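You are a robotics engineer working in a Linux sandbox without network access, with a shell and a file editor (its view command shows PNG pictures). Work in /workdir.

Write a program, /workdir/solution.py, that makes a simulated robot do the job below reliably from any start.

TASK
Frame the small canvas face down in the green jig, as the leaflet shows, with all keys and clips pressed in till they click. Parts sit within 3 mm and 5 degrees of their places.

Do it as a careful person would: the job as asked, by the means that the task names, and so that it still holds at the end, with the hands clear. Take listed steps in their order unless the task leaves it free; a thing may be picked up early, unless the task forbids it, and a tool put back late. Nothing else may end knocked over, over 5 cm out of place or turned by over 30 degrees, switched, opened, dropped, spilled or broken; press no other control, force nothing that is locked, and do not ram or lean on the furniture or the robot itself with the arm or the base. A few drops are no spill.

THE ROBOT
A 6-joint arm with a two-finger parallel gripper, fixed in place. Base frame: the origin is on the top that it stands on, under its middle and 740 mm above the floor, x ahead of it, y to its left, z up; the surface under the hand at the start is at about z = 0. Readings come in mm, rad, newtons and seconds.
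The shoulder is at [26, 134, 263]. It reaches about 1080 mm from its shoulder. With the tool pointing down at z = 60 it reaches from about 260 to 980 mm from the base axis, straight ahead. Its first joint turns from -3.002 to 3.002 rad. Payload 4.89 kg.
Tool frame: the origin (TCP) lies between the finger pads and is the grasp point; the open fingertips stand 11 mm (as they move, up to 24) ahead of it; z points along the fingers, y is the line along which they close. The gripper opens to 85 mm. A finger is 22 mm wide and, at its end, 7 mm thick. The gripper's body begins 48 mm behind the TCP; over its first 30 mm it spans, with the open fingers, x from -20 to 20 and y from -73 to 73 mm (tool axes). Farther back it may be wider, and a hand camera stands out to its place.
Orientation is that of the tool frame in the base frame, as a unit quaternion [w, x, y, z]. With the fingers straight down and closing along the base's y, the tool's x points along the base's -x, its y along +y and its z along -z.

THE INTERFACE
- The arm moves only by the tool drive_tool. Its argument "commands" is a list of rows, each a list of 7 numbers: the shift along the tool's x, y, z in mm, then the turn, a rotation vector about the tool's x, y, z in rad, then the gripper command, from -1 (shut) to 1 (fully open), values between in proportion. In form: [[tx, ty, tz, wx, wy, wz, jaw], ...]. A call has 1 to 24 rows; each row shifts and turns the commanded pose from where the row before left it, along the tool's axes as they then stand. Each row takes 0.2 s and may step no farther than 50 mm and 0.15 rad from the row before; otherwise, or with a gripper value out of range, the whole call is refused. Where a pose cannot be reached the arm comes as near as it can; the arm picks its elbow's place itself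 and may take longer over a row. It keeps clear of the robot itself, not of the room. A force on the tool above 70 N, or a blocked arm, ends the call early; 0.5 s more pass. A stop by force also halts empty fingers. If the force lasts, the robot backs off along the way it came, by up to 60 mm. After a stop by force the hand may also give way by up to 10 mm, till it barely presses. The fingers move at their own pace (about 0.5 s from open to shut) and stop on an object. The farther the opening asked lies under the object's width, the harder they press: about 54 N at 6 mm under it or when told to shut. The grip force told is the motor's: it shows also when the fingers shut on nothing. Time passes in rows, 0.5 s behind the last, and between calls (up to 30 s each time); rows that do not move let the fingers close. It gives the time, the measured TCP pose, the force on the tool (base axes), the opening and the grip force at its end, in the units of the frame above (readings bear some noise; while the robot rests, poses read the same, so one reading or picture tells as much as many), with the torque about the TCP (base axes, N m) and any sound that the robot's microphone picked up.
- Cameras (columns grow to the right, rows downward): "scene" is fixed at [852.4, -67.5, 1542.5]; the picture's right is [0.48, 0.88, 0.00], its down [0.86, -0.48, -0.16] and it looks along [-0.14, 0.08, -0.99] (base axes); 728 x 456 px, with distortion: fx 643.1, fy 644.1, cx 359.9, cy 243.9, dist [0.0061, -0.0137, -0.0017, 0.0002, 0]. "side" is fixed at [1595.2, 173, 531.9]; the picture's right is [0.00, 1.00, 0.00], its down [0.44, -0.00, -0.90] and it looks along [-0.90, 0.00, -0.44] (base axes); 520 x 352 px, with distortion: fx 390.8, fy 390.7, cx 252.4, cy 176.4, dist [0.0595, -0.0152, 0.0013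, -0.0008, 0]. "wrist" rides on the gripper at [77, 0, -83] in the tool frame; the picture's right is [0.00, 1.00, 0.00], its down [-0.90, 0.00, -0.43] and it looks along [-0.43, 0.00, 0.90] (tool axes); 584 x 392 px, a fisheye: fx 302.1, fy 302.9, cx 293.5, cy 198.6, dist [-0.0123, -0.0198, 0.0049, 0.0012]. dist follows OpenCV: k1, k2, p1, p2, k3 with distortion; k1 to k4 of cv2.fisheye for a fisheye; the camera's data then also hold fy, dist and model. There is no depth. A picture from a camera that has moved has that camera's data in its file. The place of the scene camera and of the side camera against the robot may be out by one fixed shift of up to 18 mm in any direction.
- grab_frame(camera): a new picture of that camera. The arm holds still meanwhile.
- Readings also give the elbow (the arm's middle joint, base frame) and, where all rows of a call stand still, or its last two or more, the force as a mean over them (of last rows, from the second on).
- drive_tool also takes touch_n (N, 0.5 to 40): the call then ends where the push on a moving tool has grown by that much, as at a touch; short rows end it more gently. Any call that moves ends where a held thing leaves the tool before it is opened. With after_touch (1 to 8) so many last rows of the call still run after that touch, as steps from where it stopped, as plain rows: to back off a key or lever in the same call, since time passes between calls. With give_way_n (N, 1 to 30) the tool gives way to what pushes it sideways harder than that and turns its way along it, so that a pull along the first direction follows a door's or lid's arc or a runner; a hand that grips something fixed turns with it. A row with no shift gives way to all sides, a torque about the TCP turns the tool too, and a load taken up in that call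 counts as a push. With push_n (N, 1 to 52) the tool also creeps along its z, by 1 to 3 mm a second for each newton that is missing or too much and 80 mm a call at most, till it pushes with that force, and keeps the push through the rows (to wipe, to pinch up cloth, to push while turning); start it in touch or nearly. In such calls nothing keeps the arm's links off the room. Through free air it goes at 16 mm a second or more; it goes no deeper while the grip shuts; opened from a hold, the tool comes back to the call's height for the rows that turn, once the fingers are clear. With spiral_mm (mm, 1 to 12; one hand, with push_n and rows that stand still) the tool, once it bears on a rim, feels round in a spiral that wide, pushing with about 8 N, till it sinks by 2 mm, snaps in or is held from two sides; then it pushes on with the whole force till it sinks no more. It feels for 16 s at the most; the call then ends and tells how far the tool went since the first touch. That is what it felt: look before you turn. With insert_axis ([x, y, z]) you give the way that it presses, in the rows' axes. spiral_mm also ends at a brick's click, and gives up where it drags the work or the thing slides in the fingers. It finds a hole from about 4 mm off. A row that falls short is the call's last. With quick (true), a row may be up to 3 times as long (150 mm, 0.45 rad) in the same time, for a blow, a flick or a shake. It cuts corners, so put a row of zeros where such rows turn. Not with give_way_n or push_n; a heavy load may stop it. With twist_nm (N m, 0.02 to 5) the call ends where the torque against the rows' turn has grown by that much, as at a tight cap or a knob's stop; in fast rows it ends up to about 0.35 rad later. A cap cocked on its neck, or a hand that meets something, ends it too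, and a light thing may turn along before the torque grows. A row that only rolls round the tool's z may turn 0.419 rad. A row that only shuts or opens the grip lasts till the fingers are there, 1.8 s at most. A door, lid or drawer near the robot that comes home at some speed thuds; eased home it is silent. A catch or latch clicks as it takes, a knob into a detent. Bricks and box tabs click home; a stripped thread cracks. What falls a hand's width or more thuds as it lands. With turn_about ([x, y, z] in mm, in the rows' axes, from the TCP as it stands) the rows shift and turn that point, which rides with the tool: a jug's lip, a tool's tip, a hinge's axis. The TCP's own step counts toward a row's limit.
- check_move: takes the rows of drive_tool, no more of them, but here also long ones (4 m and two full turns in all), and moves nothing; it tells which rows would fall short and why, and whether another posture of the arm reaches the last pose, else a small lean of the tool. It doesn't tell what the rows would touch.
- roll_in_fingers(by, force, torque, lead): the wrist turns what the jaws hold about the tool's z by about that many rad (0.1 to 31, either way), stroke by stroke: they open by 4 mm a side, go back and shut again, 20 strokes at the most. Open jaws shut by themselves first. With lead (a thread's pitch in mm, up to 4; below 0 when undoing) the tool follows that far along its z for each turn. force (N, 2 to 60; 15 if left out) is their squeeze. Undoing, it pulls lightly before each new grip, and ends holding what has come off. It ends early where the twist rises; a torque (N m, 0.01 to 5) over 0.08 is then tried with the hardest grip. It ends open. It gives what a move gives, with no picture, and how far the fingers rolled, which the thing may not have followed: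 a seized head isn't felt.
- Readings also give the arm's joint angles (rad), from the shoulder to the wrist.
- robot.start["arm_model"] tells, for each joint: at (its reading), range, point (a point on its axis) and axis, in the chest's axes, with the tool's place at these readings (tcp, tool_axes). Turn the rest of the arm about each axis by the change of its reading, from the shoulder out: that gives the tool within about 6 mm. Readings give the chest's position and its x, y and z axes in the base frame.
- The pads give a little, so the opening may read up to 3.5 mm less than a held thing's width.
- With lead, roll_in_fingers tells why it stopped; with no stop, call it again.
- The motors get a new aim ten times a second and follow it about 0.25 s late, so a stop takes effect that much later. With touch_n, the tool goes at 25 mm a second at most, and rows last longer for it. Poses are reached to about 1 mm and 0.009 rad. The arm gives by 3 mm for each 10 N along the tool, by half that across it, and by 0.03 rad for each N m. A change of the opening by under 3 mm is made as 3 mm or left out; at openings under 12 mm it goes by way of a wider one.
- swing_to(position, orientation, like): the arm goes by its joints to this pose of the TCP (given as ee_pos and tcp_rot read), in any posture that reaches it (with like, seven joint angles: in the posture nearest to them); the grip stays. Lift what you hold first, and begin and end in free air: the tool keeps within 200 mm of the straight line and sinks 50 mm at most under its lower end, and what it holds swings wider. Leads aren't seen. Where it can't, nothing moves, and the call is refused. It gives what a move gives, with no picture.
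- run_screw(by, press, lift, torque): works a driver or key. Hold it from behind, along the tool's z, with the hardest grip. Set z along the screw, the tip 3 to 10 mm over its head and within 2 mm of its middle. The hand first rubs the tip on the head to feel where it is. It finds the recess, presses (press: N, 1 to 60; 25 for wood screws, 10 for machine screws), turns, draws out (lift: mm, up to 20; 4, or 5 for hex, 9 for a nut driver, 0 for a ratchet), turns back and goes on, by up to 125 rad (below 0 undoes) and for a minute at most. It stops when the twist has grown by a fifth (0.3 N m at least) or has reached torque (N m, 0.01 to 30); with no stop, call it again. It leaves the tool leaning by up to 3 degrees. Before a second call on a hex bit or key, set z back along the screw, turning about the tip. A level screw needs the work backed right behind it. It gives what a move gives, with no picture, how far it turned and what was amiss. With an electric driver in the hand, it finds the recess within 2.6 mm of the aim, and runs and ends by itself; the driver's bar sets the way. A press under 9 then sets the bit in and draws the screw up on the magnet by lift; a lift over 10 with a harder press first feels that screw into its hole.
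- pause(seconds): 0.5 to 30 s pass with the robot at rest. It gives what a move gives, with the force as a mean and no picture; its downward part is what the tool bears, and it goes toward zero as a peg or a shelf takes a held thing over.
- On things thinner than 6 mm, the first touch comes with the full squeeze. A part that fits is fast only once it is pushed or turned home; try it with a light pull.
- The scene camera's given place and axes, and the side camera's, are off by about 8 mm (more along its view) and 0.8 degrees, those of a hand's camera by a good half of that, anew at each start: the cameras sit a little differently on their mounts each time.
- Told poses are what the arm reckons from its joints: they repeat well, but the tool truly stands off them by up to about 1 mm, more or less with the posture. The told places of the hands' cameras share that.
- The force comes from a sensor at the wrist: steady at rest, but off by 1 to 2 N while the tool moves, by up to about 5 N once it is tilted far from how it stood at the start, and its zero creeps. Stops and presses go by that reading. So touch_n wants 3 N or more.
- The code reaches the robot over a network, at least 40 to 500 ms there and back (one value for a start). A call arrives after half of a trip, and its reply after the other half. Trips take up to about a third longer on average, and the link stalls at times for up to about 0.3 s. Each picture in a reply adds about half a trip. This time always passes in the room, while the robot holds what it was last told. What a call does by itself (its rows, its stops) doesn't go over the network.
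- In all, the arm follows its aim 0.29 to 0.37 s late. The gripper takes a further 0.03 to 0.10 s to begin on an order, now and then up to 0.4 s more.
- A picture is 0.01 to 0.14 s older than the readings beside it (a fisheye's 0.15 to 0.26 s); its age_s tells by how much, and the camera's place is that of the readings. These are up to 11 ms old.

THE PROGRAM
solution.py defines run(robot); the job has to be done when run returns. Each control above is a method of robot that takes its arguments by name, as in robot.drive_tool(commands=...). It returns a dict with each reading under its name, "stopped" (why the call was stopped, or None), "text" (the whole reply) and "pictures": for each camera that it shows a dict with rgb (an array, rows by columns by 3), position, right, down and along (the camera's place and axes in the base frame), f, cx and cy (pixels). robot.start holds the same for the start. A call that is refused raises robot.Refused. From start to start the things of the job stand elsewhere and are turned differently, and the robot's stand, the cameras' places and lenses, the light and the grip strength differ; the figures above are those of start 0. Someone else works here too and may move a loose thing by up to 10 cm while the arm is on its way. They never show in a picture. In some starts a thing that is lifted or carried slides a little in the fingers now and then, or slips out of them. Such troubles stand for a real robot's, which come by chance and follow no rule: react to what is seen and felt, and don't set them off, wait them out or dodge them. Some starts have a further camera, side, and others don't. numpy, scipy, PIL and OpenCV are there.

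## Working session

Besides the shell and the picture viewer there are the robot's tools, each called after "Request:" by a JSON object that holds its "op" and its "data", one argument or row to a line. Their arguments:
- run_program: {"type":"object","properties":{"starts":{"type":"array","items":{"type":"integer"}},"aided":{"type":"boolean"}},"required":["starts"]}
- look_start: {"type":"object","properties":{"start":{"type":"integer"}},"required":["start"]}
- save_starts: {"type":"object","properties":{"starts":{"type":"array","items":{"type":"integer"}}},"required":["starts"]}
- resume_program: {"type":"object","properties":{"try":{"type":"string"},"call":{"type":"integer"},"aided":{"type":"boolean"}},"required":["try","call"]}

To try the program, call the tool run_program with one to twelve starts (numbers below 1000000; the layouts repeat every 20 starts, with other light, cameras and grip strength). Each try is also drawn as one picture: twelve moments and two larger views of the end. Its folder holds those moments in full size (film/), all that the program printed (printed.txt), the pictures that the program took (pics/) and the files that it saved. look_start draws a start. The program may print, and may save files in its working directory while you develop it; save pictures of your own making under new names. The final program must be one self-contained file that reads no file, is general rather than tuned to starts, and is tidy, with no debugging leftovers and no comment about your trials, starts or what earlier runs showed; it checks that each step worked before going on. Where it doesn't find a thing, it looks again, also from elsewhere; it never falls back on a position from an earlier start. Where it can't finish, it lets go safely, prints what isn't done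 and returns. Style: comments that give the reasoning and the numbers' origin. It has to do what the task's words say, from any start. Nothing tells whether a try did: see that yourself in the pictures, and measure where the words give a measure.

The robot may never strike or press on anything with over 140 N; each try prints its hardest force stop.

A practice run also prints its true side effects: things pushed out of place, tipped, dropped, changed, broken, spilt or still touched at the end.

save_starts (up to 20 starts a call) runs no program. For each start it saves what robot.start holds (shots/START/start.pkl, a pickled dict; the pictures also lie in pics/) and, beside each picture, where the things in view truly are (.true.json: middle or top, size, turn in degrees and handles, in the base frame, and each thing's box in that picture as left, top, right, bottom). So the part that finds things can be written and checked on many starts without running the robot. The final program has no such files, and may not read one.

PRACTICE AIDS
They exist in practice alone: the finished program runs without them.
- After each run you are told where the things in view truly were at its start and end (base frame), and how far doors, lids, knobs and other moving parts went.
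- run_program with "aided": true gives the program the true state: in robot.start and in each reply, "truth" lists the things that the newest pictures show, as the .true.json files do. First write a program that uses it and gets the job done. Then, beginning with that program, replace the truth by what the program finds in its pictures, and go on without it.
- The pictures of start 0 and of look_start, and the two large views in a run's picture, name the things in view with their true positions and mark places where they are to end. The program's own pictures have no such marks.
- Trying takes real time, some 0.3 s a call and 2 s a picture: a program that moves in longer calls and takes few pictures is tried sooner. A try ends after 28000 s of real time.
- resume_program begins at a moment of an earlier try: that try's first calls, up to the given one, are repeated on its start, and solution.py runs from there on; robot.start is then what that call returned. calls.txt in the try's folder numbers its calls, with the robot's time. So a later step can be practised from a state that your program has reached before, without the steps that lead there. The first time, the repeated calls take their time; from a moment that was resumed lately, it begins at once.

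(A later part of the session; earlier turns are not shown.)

Request:
{"op": "run_program", "data": {
  "starts": [0],
  "aided": true
}}

```text
start 0: the program ran to its end; ended at 49 s after 43 calls; force stops 0; side effects: framing leaflet is still touched; picture: runs/003_start0/film.png
truly, at the start (base frame, mm): long frame moulding middle [391.0, -26.0, 12.0], turned 136.0 degrees; short frame moulding middle [298.0, -134.0, 12.0], turned 134.0 degrees; long frame moulding middle [387.0, -135.0, 12.0], turned -46.0 degrees; short frame moulding middle [267.0, -258.0, 12.0], turned -25.0 degrees; small canvas middle [940.0, 392.0, 9.0], turned -121.0 degrees; dovetail key middle [782.0, 244.0, 8.0], turned -44.0 degrees; canvas clip middle [482.0, 278.0, 7.0], turned -42.0 degrees; dovetail key middle [807.0, 645.0, 8.0], turned 75.0 degrees; canvas clip middle [686.0, 357.0, 7.0], turned -128.0 degrees; dovetail key middle [816.0, 212.0, 8.0], turned 86.0 degrees; canvas clip middle [594.0, 388.0, 7.0], turned 110.0 degrees; dovetail key middle [610.0, 496.0, 8.0], turned 46.0 degrees; canvas clip middle [561.0, 464.0, 7.0], turned -150.0 degrees; leaflet middle [310.0, 310.0, 133.0], turned 48.0 degrees; clip holder middle [728.0, 488.0, 8.0], turned 45.0 degrees
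truly, at the end (base frame, mm): long frame moulding middle [391.0, -26.0, 12.0], turned 136.0 degrees; short frame moulding middle [298.0, -134.0, 12.0], turned 134.0 degrees; long frame moulding middle [387.0, -135.0, 12.0], turned -46.0 degrees; short frame moulding middle [267.0, -258.0, 12.0], turned -25.0 degrees; small canvas middle [940.0, 392.0, 9.0], turned -121.0 degrees; dovetail key middle [782.0, 244.0, 8.0], turned -44.0 degrees; canvas clip middle [482.0, 278.0, 7.0], turned -42.0 degrees; dovetail key middle [807.0, 645.0, 8.0], turned 75.0 degrees; canvas clip middle [686.0, 357.0, 7.0], turned -128.0 degrees; dovetail key middle [816.0, 212.0, 8.0], turned 86.0 degrees; canvas clip middle [594.0, 388.0, 7.0], turned 110.0 degrees; dovetail key middle [610.0, 496.0, 8.0], turned 46.0 degrees; canvas clip middle [561.0, 464.0, 7.0], turned -150.0 degrees; clip holder middle [728.0, 488.0, 8.0], turned 45.0 degrees
nt: [-0.05, 0.01, 0.0]
gripper_width: 85.2
gripper_force: 0.0
joint angles: [-0.063, 0.124, 0.0, 1.686, 1.808, 1.569, -2.473]
elbow: [113.0, 4.2, 684.8]
joints allow a turn about the tool's z of: [5.411, -0.524]
chest position: [0.2, -0.0, 263.1]
chest axes: [[1.0, 0.0, 0.0], [0.0, 1.0, 0.0], [0.0, 0.0, 1.0]]
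dict_keys(['stopped', 'text', 'time_s', 'ee_pos', 'tcp_rot', 'wrist_force', 'moment', 'gripper_width', 'gripper_force', 'joint angles', 'elbow', "joints allow a turn about the tool's z of", 'chest position', 'chest axes', 'truth', 'pictures']) dict_keys([])
taken dict_keys(['stopped', 'text', 'taken', 'truth', 'pictures'])
leaf [421.1 210.1 299.9] [0.019, -0.056, 0.0, 1.979, 1.6, 1.281, -2.438] [-1.2, -0.8, 0.3]
leaf [218.7 189.8 245.1] [-0.056, -0.606, 0.0, 2.471, 1.52, 1.302, -2.51] [-1.2, -0.3, -0.5]
leaf [286.3 264.2 245.4] [0.195, -0.255, 0.0, 2.309, 1.777, 1.229, -2.262] [-1.5, -0.3, -0.5]
leaf [353.5 339.  245.9] [0.335, 0.009, 0.0, 2.1, 1.885, 1.19, -2.117] [-2.1, -0.4, 0.2]
leaf [419.9 413.1 246.4] [0.424, 0.236, 0.0, 1.847, 1.897, 1.173, -2.025] [-1.1, -0.5, 0.1]
leaf [469.8 366.9 145.2] [0.311, 0.407, 0.0, 1.911, 2.091, 1.19, -2.136] [-1.1, -0.3, 0.0]
leaf [402.7 294.3 146.4] [0.213, 0.215, 0.0, 2.173, 2.128, 1.227, -2.243] [-1.3, -0.2, 0.1]
leaf [335.8 218.8 145.7] [0.045, 0.003, 0.0, 2.405, 2.087, 1.269, -2.412] [-1.3, 0.0, 0.0]
leaf [269.2 145.2 145.7] [-0.209, -0.271, 0.0, 2.602, 1.948, 1.358, -2.66] [-1.4, -0.2, -0.1]
jig [519.8 100.  250.1] [-0.075, 0.026, 0.0, 2.068, 2.096, 1.571, -0.073] [0.5, -0.2, 0.1]
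mould [391.2 -25.8 149.7] [-0.494, -0.134, 0.0, 2.546, 2.409, 1.571, -1.297] [-0.1, 0.4, 0.3]
mould [391.1 -26.   59.3] [-0.489, 0.223, 0.0, 2.634, 2.861, 1.578, 0.281] [0.0, 0.0, 0.3]
mould [ 470.3 -100.7   50.8] [-0.565, 0.38, 0.0, 2.388, 2.768, 1.567, 0.202] [-0.2, -0.1, -0.1]
key [782.1 244.7  44.9] [0.148, 0.915, 0.0, 1.3, 2.217, 1.567, 0.152] [0.0, 0.2, -0.1]
clip [686.  356.6  45.1] [0.33, 0.834, 0.0, 1.468, 2.307, 1.571, 0.326] [0.0, -0.3, -0.8]
clip [685.6 356.5  44.7] [0.332, 0.838, 0.0, 1.461, 2.293, 1.573, -0.578] [0.0, 0.1, 0.0]
clip [686.2 357.   44.9] [0.332, 0.834, 0.0, 1.468, 2.307, 1.569, -2.147] [-0.2, 0.3, -0.2]
holder [727.8 487.4  59.5] [0.468, 1.044, 0.0, 0.988, 2.021, 1.569, -0.314] [-0.1, 0.4, -0.6]
STOP stopped in row 5: the arm was blocked (upper arm on something outside); the commanded pose is now the measured one
canvas [890.6 380.6 119. ] [0.283, 1.323, 0.0, 0.262, 1.585, 1.569, -0.503] [0.5, 0.0, 0.0]
```

```bash
cd /workdir && ls runs/003_start0 runs/003_start0/pics runs/003_start0/film && head -c 1500 runs/003_start0/printed.txt | cut -c1-900; cat runs/003_start0/calls.txt | head -20
```

```text
runs/003_start0:
calls.txt
film
film.png
log.pkl
pics
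printed.txt
solution.py

runs/003_start0/film:
00_0s.png
01_4s.png
02_9s.png
03_9s.png
04_15s.png
05_23s.png
06_29s.png
07_35s.png
08_40s.png
09_40s.png
10_47s.png
11_49s.png

runs/003_start0/pics:
000_scene.json
000_scene.png
000_side.json
000_side.png
000_wrist.json
000_wrist.png
002_scene.json
002_scene.png
004_wrist.json
004_wrist.png
006_wrist.json
006_wrist.png
009_wrist.json
009_wrist.png
011_wrist.json
011_wrist.png
013_wrist.json
013_wrist.png
015_wrist.json
015_wrist.png
018_wrist.json
018_wrist.png
020_wrist.json
020_wrist.png
022_wrist.json
022_wrist.png
026_wrist.json
026_wrist.png
028_wrist.json
028_wrist.png
031_wrist.json
031_wrist.png
033_wrist.json
033_wrist.png
038_wrist.json
038_wrist.png
040_wrist.json
040_wrist.png
043_wrist.json
043_wrist.png
045_wrist.json
045_wrist.png
048_wrist.json
048_wrist.png
050_wrist.json
050_wrist.png
dict_keys(['stopped', 'text', 'time_s', 'ee_pos', 'tcp_rot', 'wrist_force', 'moment', 'gripper_width', 'gripper_force', 'joint angles', 'elbow', 'chest position', 'chest axes', 'truth', 'pictures', 'arm_model'])
[{'name': 'long frame moulding', 'centre': [391.0, -26.0, 12.0], 'size': [310.0, 41.0, 24.0], 'yaw': 136.0, 'tilt': 0, 'foot_top_z': [0.0, 24.0]}, {'name': 'short frame moulding', 'centre': [298.0, -134.0, 12.0], 'size': [250.0, 41.0, 24.0], 'yaw': 134.0, 'tilt': 0, 'foot_top_z': [0.0, 24.0]}, {'name': 'long frame moulding', 'centre': [387.0, -135.0, 12.0], 'size': [310.0, 41.0, 24.0], 'yaw': -46.0, 'tilt': 0, 'foot_top_z': [0.0, 24.0]}, {'name': 'short frame moulding', 'centre': [267.0, -258.0, 12.0], 'size': [250.0, 41.0, 24.0], 'yaw': -25.0, 'tilt': 0, 'foot_top_z': [0.0, 24.0]}, {'name': 'small canvas', 'centre': [940.0, 392.0, 9.0], 'size': [240.0, 180.0, 18.0], 'yaw': -121.0, 'tilt': 0, 'foot_top_z': [0.0, 18.0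]}, {'name': 'dovetail key', 'centre': [782.0, 244.0, 8.0], 'size': [24.0, 24.0, 16.0], 'yaw': -44.0, 'tilt': 0, 'foot_top_z': [0.0, 16.0]}, {'name': 'canvas clip', 'centre':
1 4.3 s drive_tool
2 4.4 s grab_frame
3 6.2 s drive_tool
4 6.3 s grab_frame
5 8.0 s drive_tool
6 8.1 s grab_frame
7 9.4 s drive_tool
8 9.5 s grab_frame
9 11.0 s drive_tool
10 11.1 s grab_frame
11 12.4 s drive_tool
12 12.5 s grab_frame
13 13.8 s drive_tool
14 13.9 s grab_frame
15 15.2 s drive_tool
16 15.3 s grab_frame
17 16.6 s drive_tool
18 16.7 s grab_frame
19 18.1 s drive_tool
20 18.2 s grab_frame
```

View /workdir/runs/003_start0/film.png

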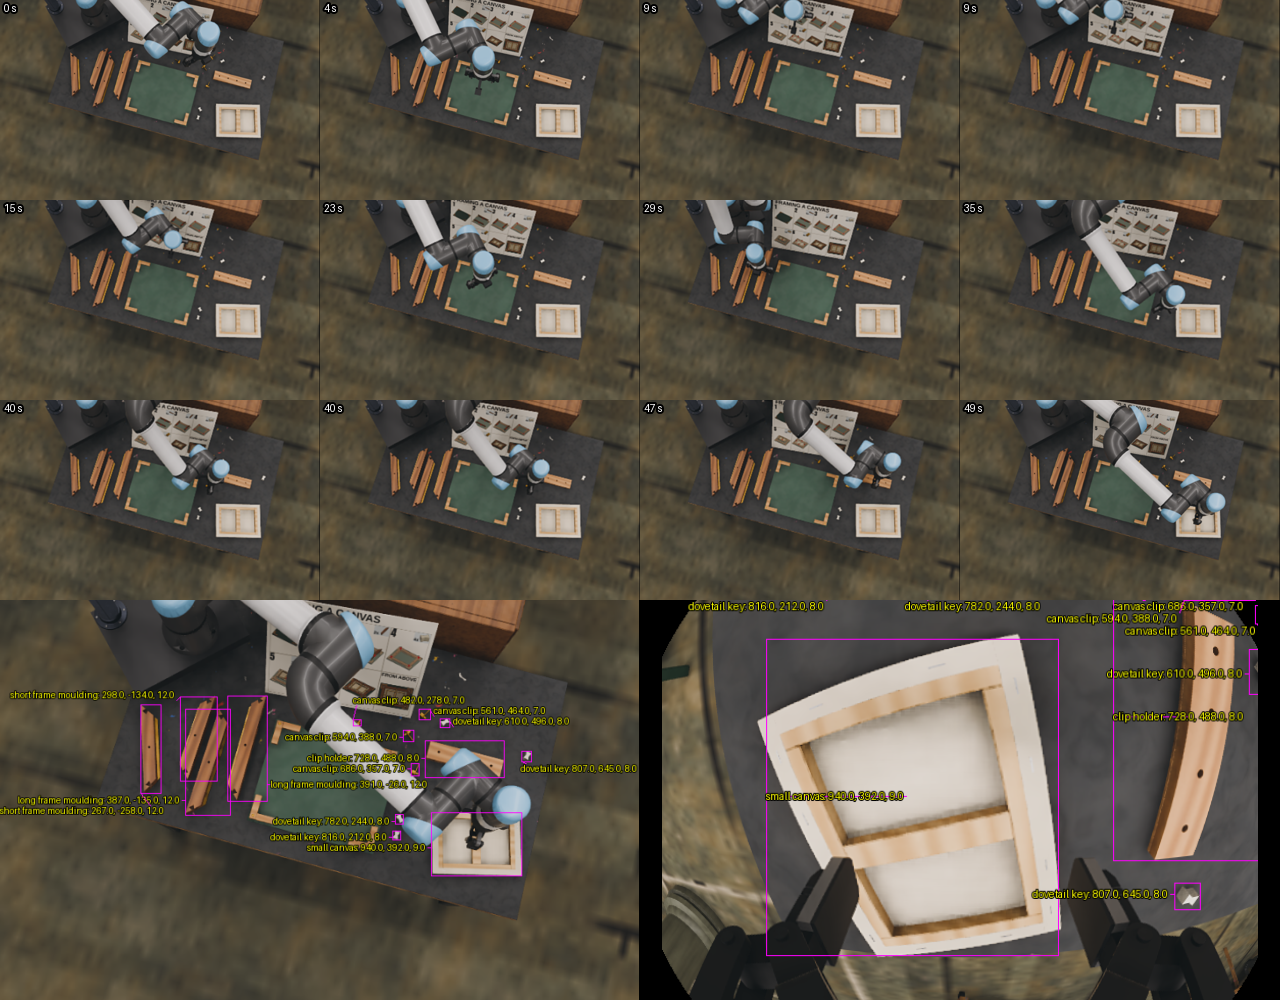

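```bash
cd /workdir && cat > dev/undist.py <<'E'
import numpy as np, cv2, pickle, sys
def project(pic, P):
    d = np.asarray(P, float) - pic['position']
    x, y, z = d @ pic['right'], d @ pic['down'], d @ pic['along']
    k = pic['dist']
    if pic['model'] == 'fisheye':
        r = np.hypot(x, y) + 1e-9; t = np.arctan2(r, z)
        s = t * (1 + k[0]*t**2 + k[1]*t**4 + k[2]*t**6 + k[3]*t**8) / r
        return np.stack([pic['cx'] + pic['f']*x*s, pic['cy'] + pic['fy']*y*s], -1)
    x, y = x / z, y / z; r2 = x*x + y*y; g = 1 + k[0]*r2 + k[1]*r2**2 + k[4]*r2**3
    return np.stack([pic['cx'] + pic['f']*(x*g + 2*k[2]*x*y + k[3]*(r2+2*x*x)), pic['cy'] + pic['fy']*(y*g + k[2]*(r2+2*y*y) + 2*k[3]*x*y)], -1)
def plane(pic, c, u, v, w, h, res, interp=cv2.INTER_CUBIC):
    a = (np.arange(int(w/res)) + .5)*res - w/2; b = (np.arange(int(h/res)) + .5)*res - h/2
    P = np.asarray(c,float) + a[None,:,None]*np.asarray(u,float) + b[:,None,None]*np.asarray(v,float)
    m = project(pic, P).astype(np.float32)
    return cv2.remap(pic['rgb'], m[...,0], m[...,1], interp)
E
python3 - <<'E'
import sys; sys.path.insert(0,'dev')
from undist import *
L=pickle.load(open('runs/003_start0/log.pkl','rb'))
ims=[]
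for i in range(9):
    p=L[i][3]
    d=330 if i==0 else 185
    im=plane(p,p['position']+p['along']*d,p['right'],p['down'],*( (560,400,.4) if i==0 else (160,170,.25)))
    ims.append(im[:,:,::-1])
cv2.imwrite('view/leaf0.png',ims[0])
cv2.imwrite('view/leaf1.png',np.vstack([np.hstack(ims[1:3]),np.hstack(ims[3:5])]))
cv2.imwrite('view/leaf2.png',np.vstack([np.hstack([ims[8],ims[7]]),np.hstack([ims[6],ims[5]])]))
E
```

```text
(no output)
```

View /workdir/view/leaf1.png

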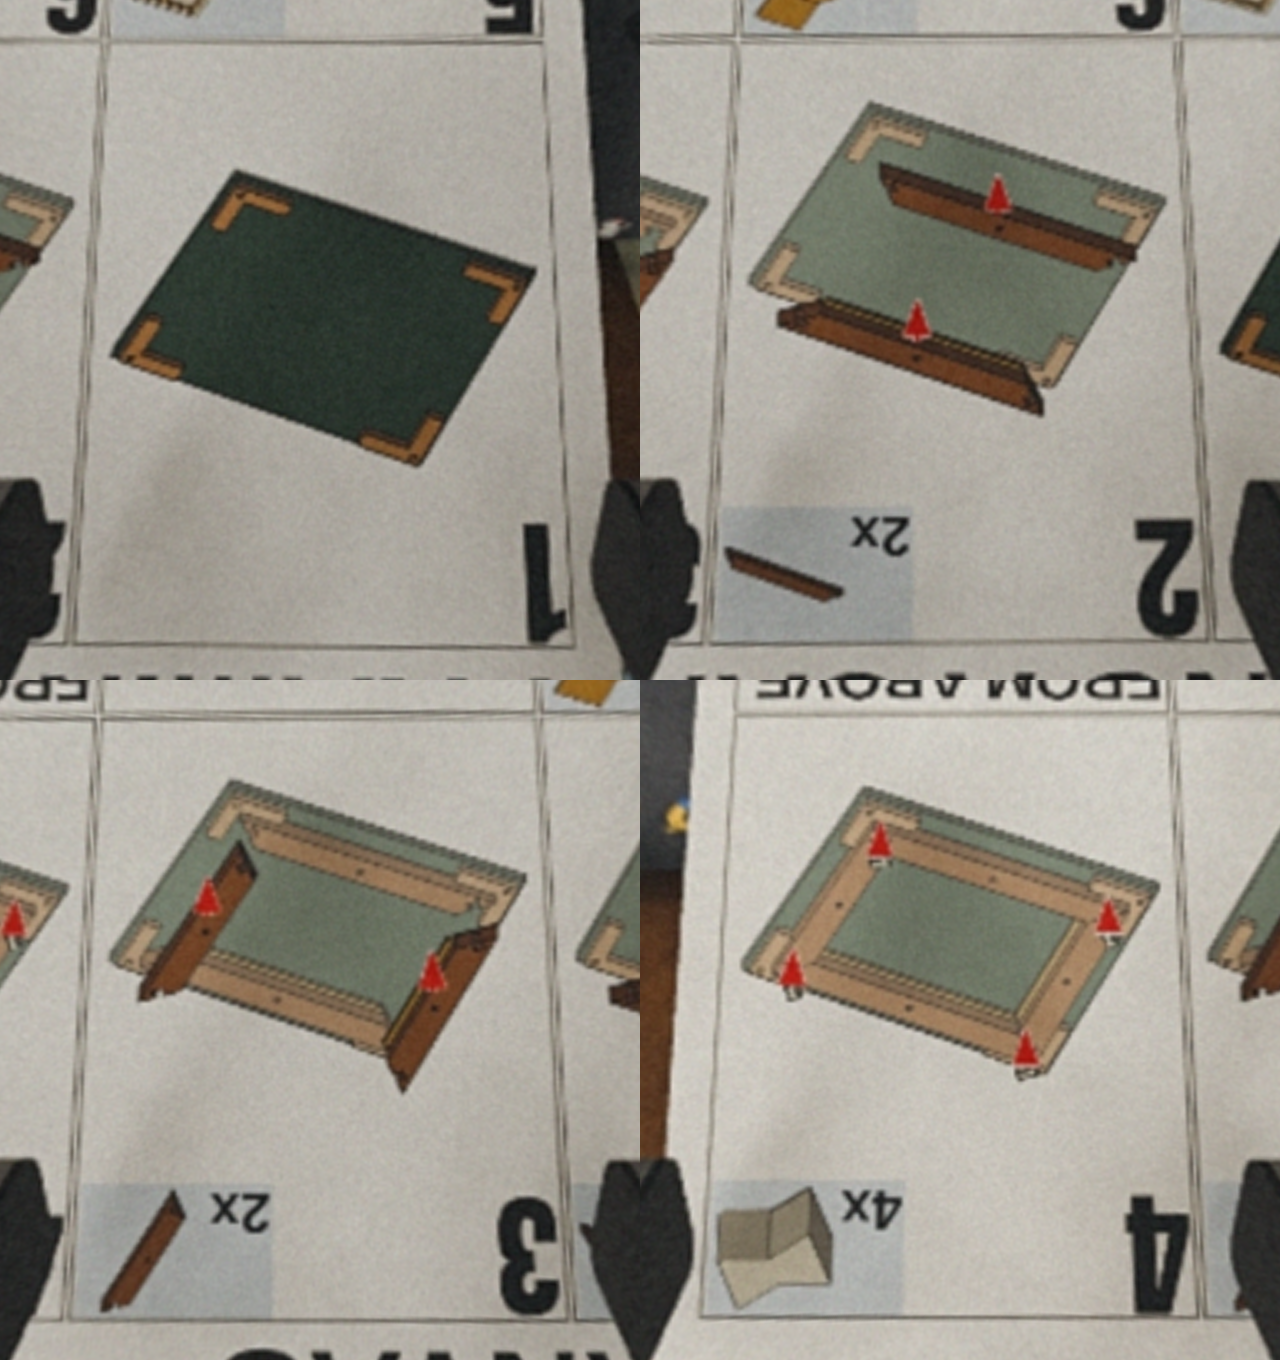

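View /workdir/view/leaf2.png

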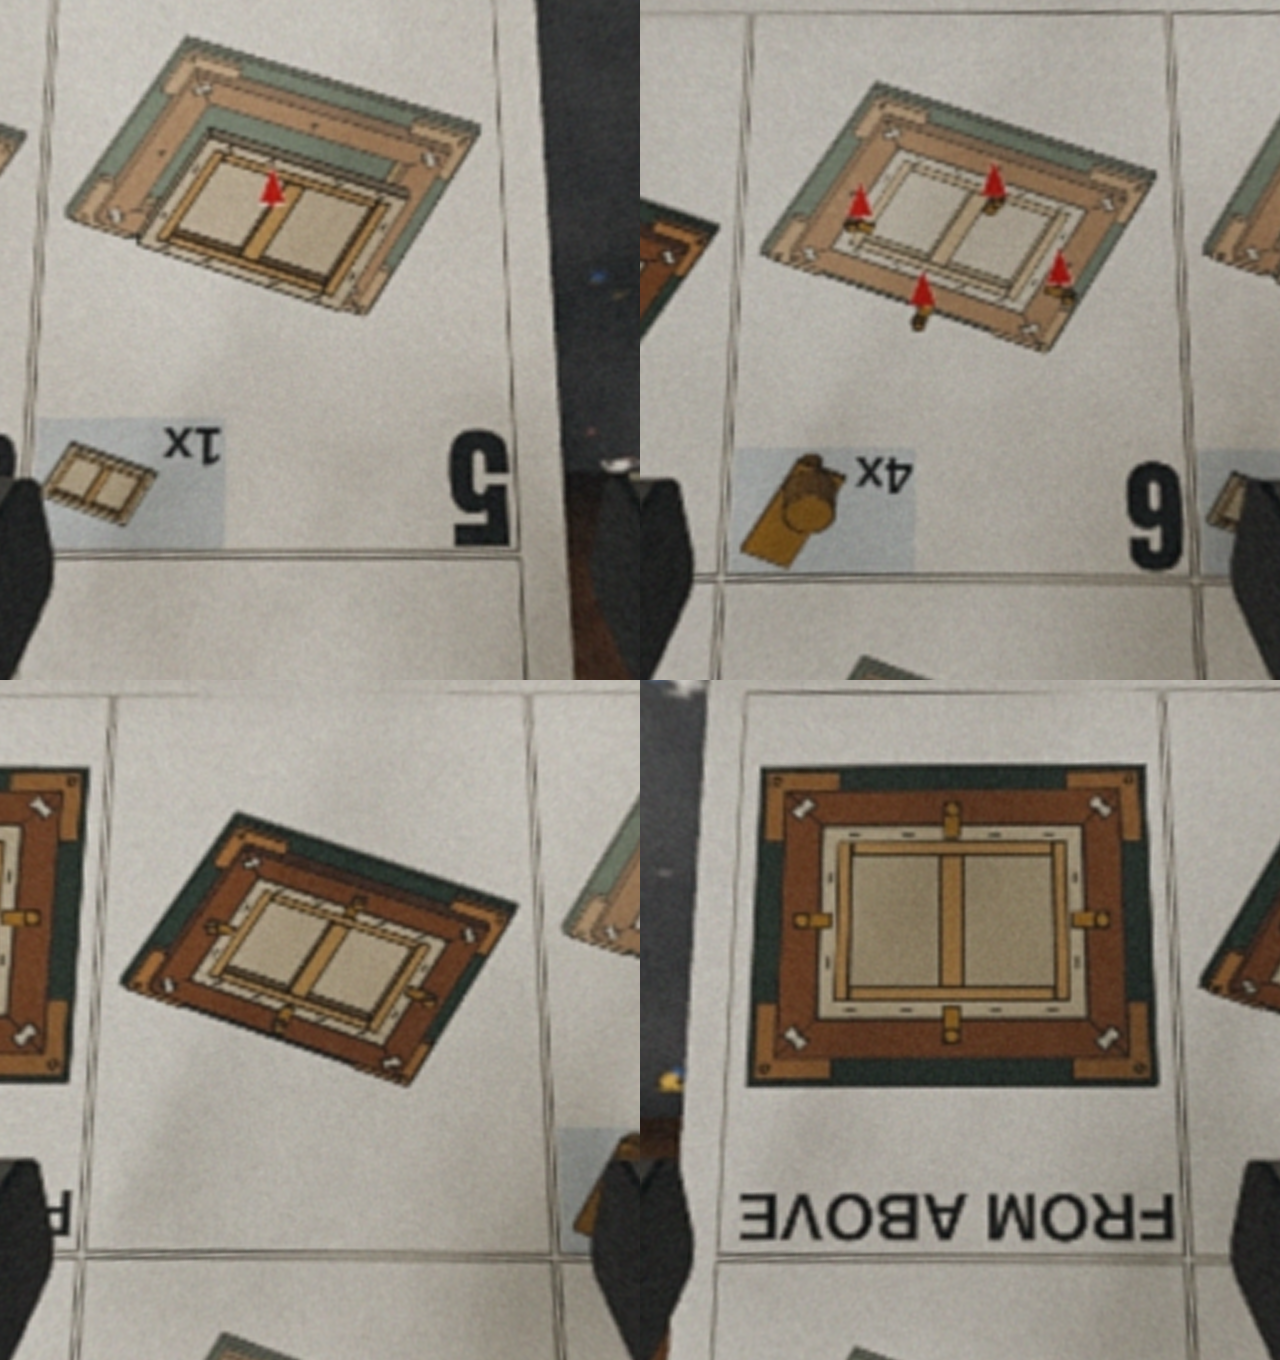

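```bash
cd /workdir && python3 - <<'E'
import sys; sys.path.insert(0,'dev')
from undist import *
L=pickle.load(open('runs/003_start0/log.pkl','rb'))
ims=[l[3]['rgb'][:,:,::-1] for l in L]
print([l[0] for l in L])
cv2.imwrite('view/a.png',np.vstack([np.hstack(ims[9:11]),np.hstack(ims[11:13]),np.hstack([ims[17],ims[18]])]))
cr=[cv2.resize(im[130:300,210:380],None,fx=3.5,fy=3.5,interpolation=cv2.INTER_CUBIC) for im in ims[13:17]]
cv2.imwrite('view/b.png',np.vstack([np.hstack(cr[:2]),np.hstack(cr[2:])]))
E
```

```text
['leaf', 'leaf', 'leaf', 'leaf', 'leaf', 'leaf', 'leaf', 'leaf', 'leaf', 'jig', 'mould', 'mould', 'mould', 'key', 'clip', 'clip', 'clip', 'holder', 'canvas']
```

View /workdir/view/a.png

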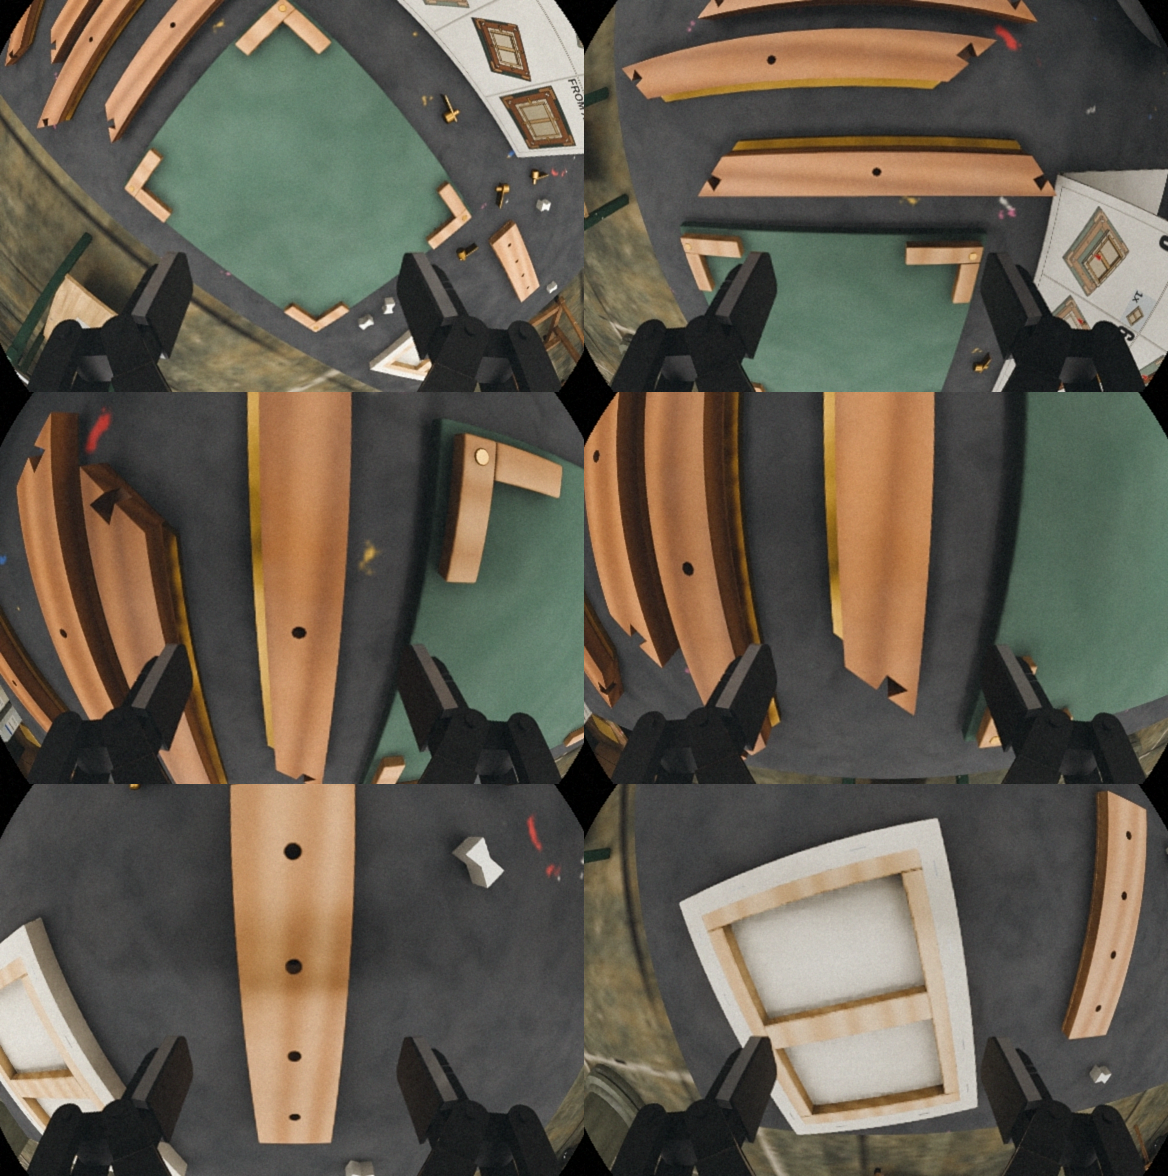

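View /workdir/view/b.png

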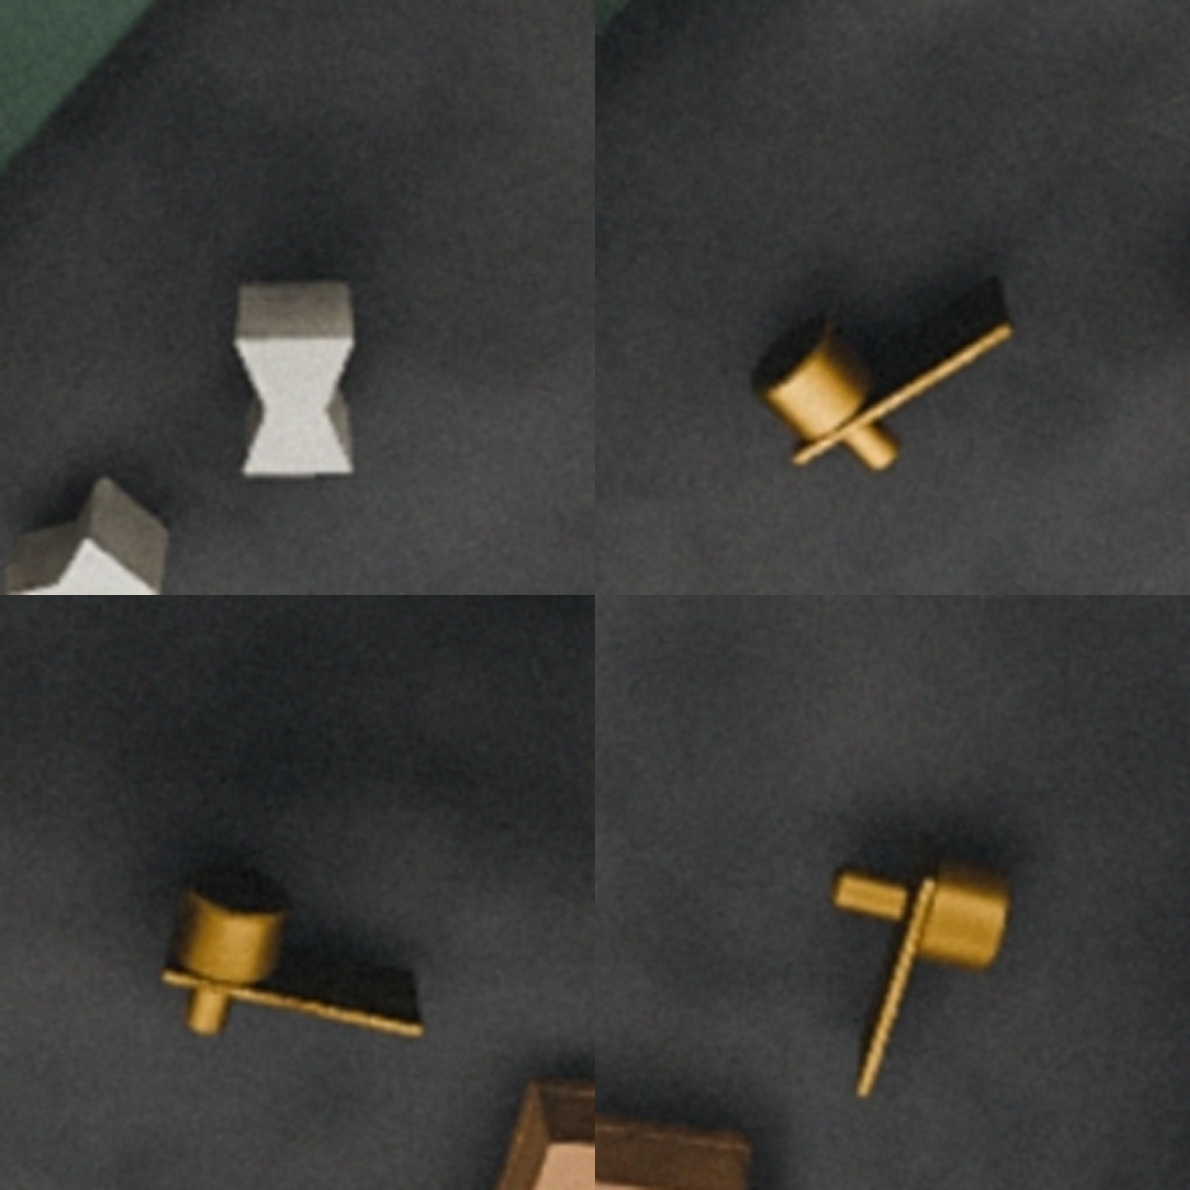

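```bash
cd /workdir && cat > dev/base.py <<'E'
import math, pickle
import numpy as np, cv2
from scipy.spatial.transform import Rotation as Rot
np.set_printoptions(precision=2, suppress=True)
rad = math.radians
def quat_to_R(q):
    return Rot.from_quat([q[1], q[2], q[3], q[0]]).as_matrix()
def Rz(a):
    c, s = math.cos(a), math.sin(a)
    return np.array([[c, -s, 0], [s, c, 0], [0, 0, 1.0]])
def down(yaw, lean=0.0):
    """yaw: direction in which the camera looks (tool -x); lean tips the fingers that way"""
    R = Rz(yaw) @ np.diag([-1.0, 1, -1])
    return R @ Rot.from_rotvec([0, -lean, 0]).as_matrix()

class Arm:
    def __init__(s, robot):
        s.r = robot; s.take(robot.start); s.jaw = 1.0; s.cp, s.cR = s.p.copy(), s.R.copy(); s.log = []
    def take(s, o):
        s.o = o; s.p = np.array(o['ee_pos'], float); s.R = quat_to_R(o['tcp_rot']); return o
    def rows(s, p, R, step=45.0, turn=0.14):
        p0, R0 = s.cp, s.cR
        w = Rot.from_matrix(R0.T @ R).as_rotvec()
        n = max(1, math.ceil(np.linalg.norm(p - p0) / step), math.ceil(np.linalg.norm(w) / turn))
        out = []; Rc = R0
        for i in range(n):
            out.append([*map(float, Rc.T @ (p - p0) / n), *map(float, w / n), float(s.jaw)])
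            Rc = Rc @ Rot.from_rotvec(w / n).as_matrix()
        return out
    def go(s, p, R=None, **kw):
        p = np.array(p, float); R = s.cR if R is None else R
        k = {a: kw.pop(a) for a in ('step', 'turn') if a in kw}
        rows = s.rows(p, R, **k)
        for i in range(0, len(rows), 24):
            o = s.take(s.r.drive_tool(commands=rows[i:i + 24], **kw))
            if o['stopped']:
                print('STOP', o['stopped']); s.cp, s.cR = s.p.copy(), s.R.copy(); return o
        s.cp, s.cR = p, R
        return o
    def grip(s, w):
        s.jaw = float(np.clip(w / 42.5 - 1, -1, 1))
        return s.take(s.r.drive_tool(commands=[[0, 0, 0, 0, 0, 0, s.jaw]]))
    def shot(s, name, cam='wrist'):
        o = s.r.grab_frame(camera=cam)
        s.log.append((name, s.p, s.R, o['pictures'][cam], o.get('truth'), {k: v for k, v in s.o.items() if k not in ('pictures', 'truth')}))
        pickle.dump(s.log, open('log.pkl', 'wb'))
        return o
    def say(s, n):
        print(n, 'p', s.p, 'err', s.p - s.cp, Rot.from_matrix(s.cR.T @ s.R).as_rotvec() * 1000, 'F', s.o['wrist_force'], s.o['moment'], 'w', s.o['gripper_width'], s.o['gripper_force'], [l for l in s.o['text'].split('\n') if 'sound' in l or 'heard' in l or 'click' in l])
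def cam_at(target, R, dist):
    along = R @ np.array([-0.43, 0, 0.90]); along /= np.linalg.norm(along)
    return np.array(target) - along * dist - R @ np.array([77, 0, -83.0])
E
cat > dev/ex2.py <<'E'
def run(robot):
    a = Arm(robot)
    J = np.array([575, 150, 10.])
    a.go([575, 150, 330])
    for yaw, z in ((-135, 200), (-45, 200), (45, 200), (135, 200), (90, 130), (0, 130), (-90, 130)):
        R = down(rad(yaw), rad(-15))
        a.go(cam_at(J, R, z + 90), R); a.say('view'); a.shot('jig')
    u = np.array([.7071, .7071, 0]); v = np.array([-.7071, .7071, 0])
    for su, sv in ((-1, -1), (1, -1), (1, 1)):
        c = J + u * su * 150 + v * sv * 120
        for yaw in (-45, 45):
            R = down(rad(yaw), rad(-10))
            a.go(cam_at(c, R, 170), R); a.say('corner'); a.shot('corner')
    a.go([575, 150, 120], down(0))
    for i in range(5):
        a.go(a.cp + [0.3, 0, 0]); a.say('small')
    a.take(robot.pause(seconds=2)); a.say('pause')
    for w in (85, 70, 55, 40, 30, 20, 12, 0):
        a.go([575, 150, 60]); a.grip(w); a.say('grip'); a.shot('fingers')
        o = a.go([575, 150, 10], touch_n=3, step=5); a.say('touch')
        if w == 85: print(o['text'])
        a.take(robot.pause(seconds=0.5)); a.say('after')
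    a.go([575, 150, 100]); a.shot('side', 'side')
    for name, p in (('table', [720, 300]), ('mould', [371, -6]), ('holder', [728, 488])):
        a.go([*p, 80]); a.go([*p, 10], touch_n=3, step=5); a.say(name); a.go([*p, 80])
    a.grip(85)
    for yaw in (-45, 45, 135):
        R = down(rad(yaw), rad(-10))
        a.go(cam_at([728, 488, 16], R, 190), R); a.shot('holder')
    a.go([575, 150, 150], down(0))
    m = np.array([391, -26, 24.]); d = np.array([.719, -.695, 0])
    for t, yaw, lean in ((0, -44, -20), (130, -44, -20), (130, 46, -20), (130, 46, 15), (130, 136, 10)):
        R = down(rad(yaw), rad(lean))
        a.go(cam_at(m + d * t, R, 160), R); a.shot('mould')
    a.go([800, 170, 200], down(0)); a.shot('side', 'side')
    a.go([800, 170, 200], down(rad(90))); a.shot('side', 'side')
    a.go([800, 170, 200], down(rad(170))); a.shot('side', 'side')
    a.go([800, 170, 200], down(rad(0)))
    a.go([800, 170, 300], down(rad(0), rad(75))); a.shot('side', 'side'); a.shot('scene', 'scene')
E
cat dev/base.py dev/ex2.py > solution.py
```

```text
(no output)
```

Request:
{"op": "run_program", "data": {
  "starts": [0],
  "aided": true
}}

```text
start 0: the program ran to its end; ended at 161 s after 113 calls; force stops 1, the hardest at 70 N; side effects: none; picture: runs/004_start0/film.png
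truly, at the start (base frame, mm): long frame moulding middle [391.0, -26.0, 12.0], turned 136.0 degrees; short frame moulding middle [298.0, -134.0, 12.0], turned 134.0 degrees; long frame moulding middle [387.0, -135.0, 12.0], turned -46.0 degrees; short frame moulding middle [267.0, -258.0, 12.0], turned -25.0 degrees; small canvas middle [940.0, 392.0, 9.0], turned -121.0 degrees; dovetail key middle [782.0, 244.0, 8.0], turned -44.0 degrees; canvas clip middle [482.0, 278.0, 7.0], turned -42.0 degrees; dovetail key middle [807.0, 645.0, 8.0], turned 75.0 degrees; canvas clip middle [686.0, 357.0, 7.0], turned -128.0 degrees; dovetail key middle [816.0, 212.0, 8.0], turned 86.0 degrees; canvas clip middle [594.0, 388.0, 7.0], turned 110.0 degrees; dovetail key middle [610.0, 496.0, 8.0], turned 46.0 degrees; canvas clip middle [561.0, 464.0, 7.0], turned -150.0 degrees; leaflet middle [310.0, 310.0, 133.0], turned 48.0 degrees; clip holder middle [728.0, 488.0, 8.0], turned 45.0 degrees
truly, at the end (base frame, mm): long frame moulding middle [391.0, -26.0, 12.0], turned 136.0 degrees; short frame moulding middle [298.0, -134.0, 12.0], turned 134.0 degrees; long frame moulding middle [387.0, -135.0, 12.0], turned -46.0 degrees; short frame moulding middle [267.0, -258.0, 12.0], turned -25.0 degrees; small canvas middle [940.0, 392.0, 9.0], turned -121.0 degrees; dovetail key middle [782.0, 244.0, 8.0], turned -44.0 degrees; canvas clip middle [482.0, 278.0, 7.0], turned -42.0 degrees; dovetail key middle [807.0, 645.0, 8.0], turned 75.0 degrees; canvas clip middle [686.0, 357.0, 7.0], turned -128.0 degrees; dovetail key middle [816.0, 212.0, 8.0], turned 86.0 degrees; canvas clip middle [594.0, 388.0, 7.0], turned 110.0 degrees; dovetail key middle [610.0, 496.0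, 8.0], turned 46.0 degrees; canvas clip middle [561.0, 464.0, 7.0], turned -150.0 degrees; clip holder middle [728.0, 488.0, 8.0], turned 45.0 degrees
pose now lies on the row's line, as far along as the tool got
touch p [575.1 150.3  35.7] err [0. 0. 0.] [0. 0. 0.] F [0.0, 0.0, 1.1] [0.01, 0.04, 0.01] w 30.1 0.0 []
after p [575.1 150.3  35.7] err [0. 0. 0.] [0. 0. 0.] F [-0.1, 0.1, 0.4] [0.0, 0.03, 0.01] w 30.1 0.1 []
grip p [575.1 150.2  60.2] err [0.1 0.2 0.2] [0. 0. 0.] F [0.0, 0.1, -0.6] [-0.03, 0.01, -0.01] w 20.1 0.0 []
STOP stopped in row 7: the force on the tool changed by as much as was asked; the commanded pose now lies on the row's line, as far along as the tool got
touch p [575.1 150.1  36.4] err [0. 0. 0.] [0. 0. 0.] F [-0.3, 0.1, 1.1] [-0.02, -0.02, 0.0] w 20.1 0.1 []
after p [575.1 150.1  36.4] err [0. 0. 0.] [0. 0. 0.] F [-0.5, 0.0, 0.5] [0.0, -0.04, 0.01] w 20.1 0.2 []
grip p [575.  150.2  59.8] err [ 0.   0.2 -0.2] [0. 0. 0.] F [-0.1, -0.1, -0.6] [0.0, -0.03, -0.02] w 12.1 0.0 []
STOP stopped in row 7: the force on the tool changed by as much as was asked; the commanded pose now lies on the row's line, as far along as the tool got
touch p [575.  150.3  36.4] err [0. 0. 0.] [0. 0. 0.] F [-0.7, 0.2, 1.2] [-0.04, -0.07, 0.0] w 12.1 0.1 []
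after p [575.1 150.3  36.4] err [0.1 0.  0. ] [0. 0. 0.] F [-0.5, 0.2, 0.2] [-0.03, -0.04, 0.0] w 12.1 0.2 []
grip p [574.8 149.3  60.5] err [-0.2 -0.7  0.5] [0. 0. 0.] F [-0.1, -0.1, -0.8] [0.02, -0.01, -0.01] w 0.0 40.1 []
STOP stopped in row 7: the force on the tool changed by as much as was asked; the commanded pose now lies on the row's line, as far along as the tool got
touch p [574.8 149.4  36.2] err [0. 0. 0.] [0. 0. 0.] F [-0.3, -0.1, 1.5] [0.0, -0.02, 0.01] w 0.0 40.8 []
after p [574.8 149.4  36.2] err [0. 0. 0.] [0. 0. 0.] F [-0.6, -0.1, 1.0] [0.0, -0.05, 0.01] w 0.0 40.1 []
STOP stopped in row 13: the force on the tool changed by as much as was asked; the commanded pose now lies on the row's line, as far along as the tool got
table p [721.1 299.7  24.6] err [0. 0. 0.] [0. 0. 0.] F [-0.8, -0.3, 1.2] [0.02, 0.0, 0.0] w 0.0 40.5 []
STOP stopped in row 9: the force on the tool passed its limit at 70 N (the readings are from after the stop); the commanded pose is now the measured one
mould p [369.4  -5.3  49.9] err [0. 0. 0.] [0. 0. 0.] F [-0.6, 0.6, 4.0] [-0.09, -0.1, 0.0] w 0.0 40.7 []
STOP stopped in row 10: the force on the tool changed by as much as was asked; the commanded pose now lies on the row's line, as far along as the tool got
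holder p [729.9 486.8  40.5] err [0. 0. 0.] [0. 0. 0.] F [-0.5, -0.4, 1.9] [0.02, -0.02, 0.01] w 0.0 44.0 []
```

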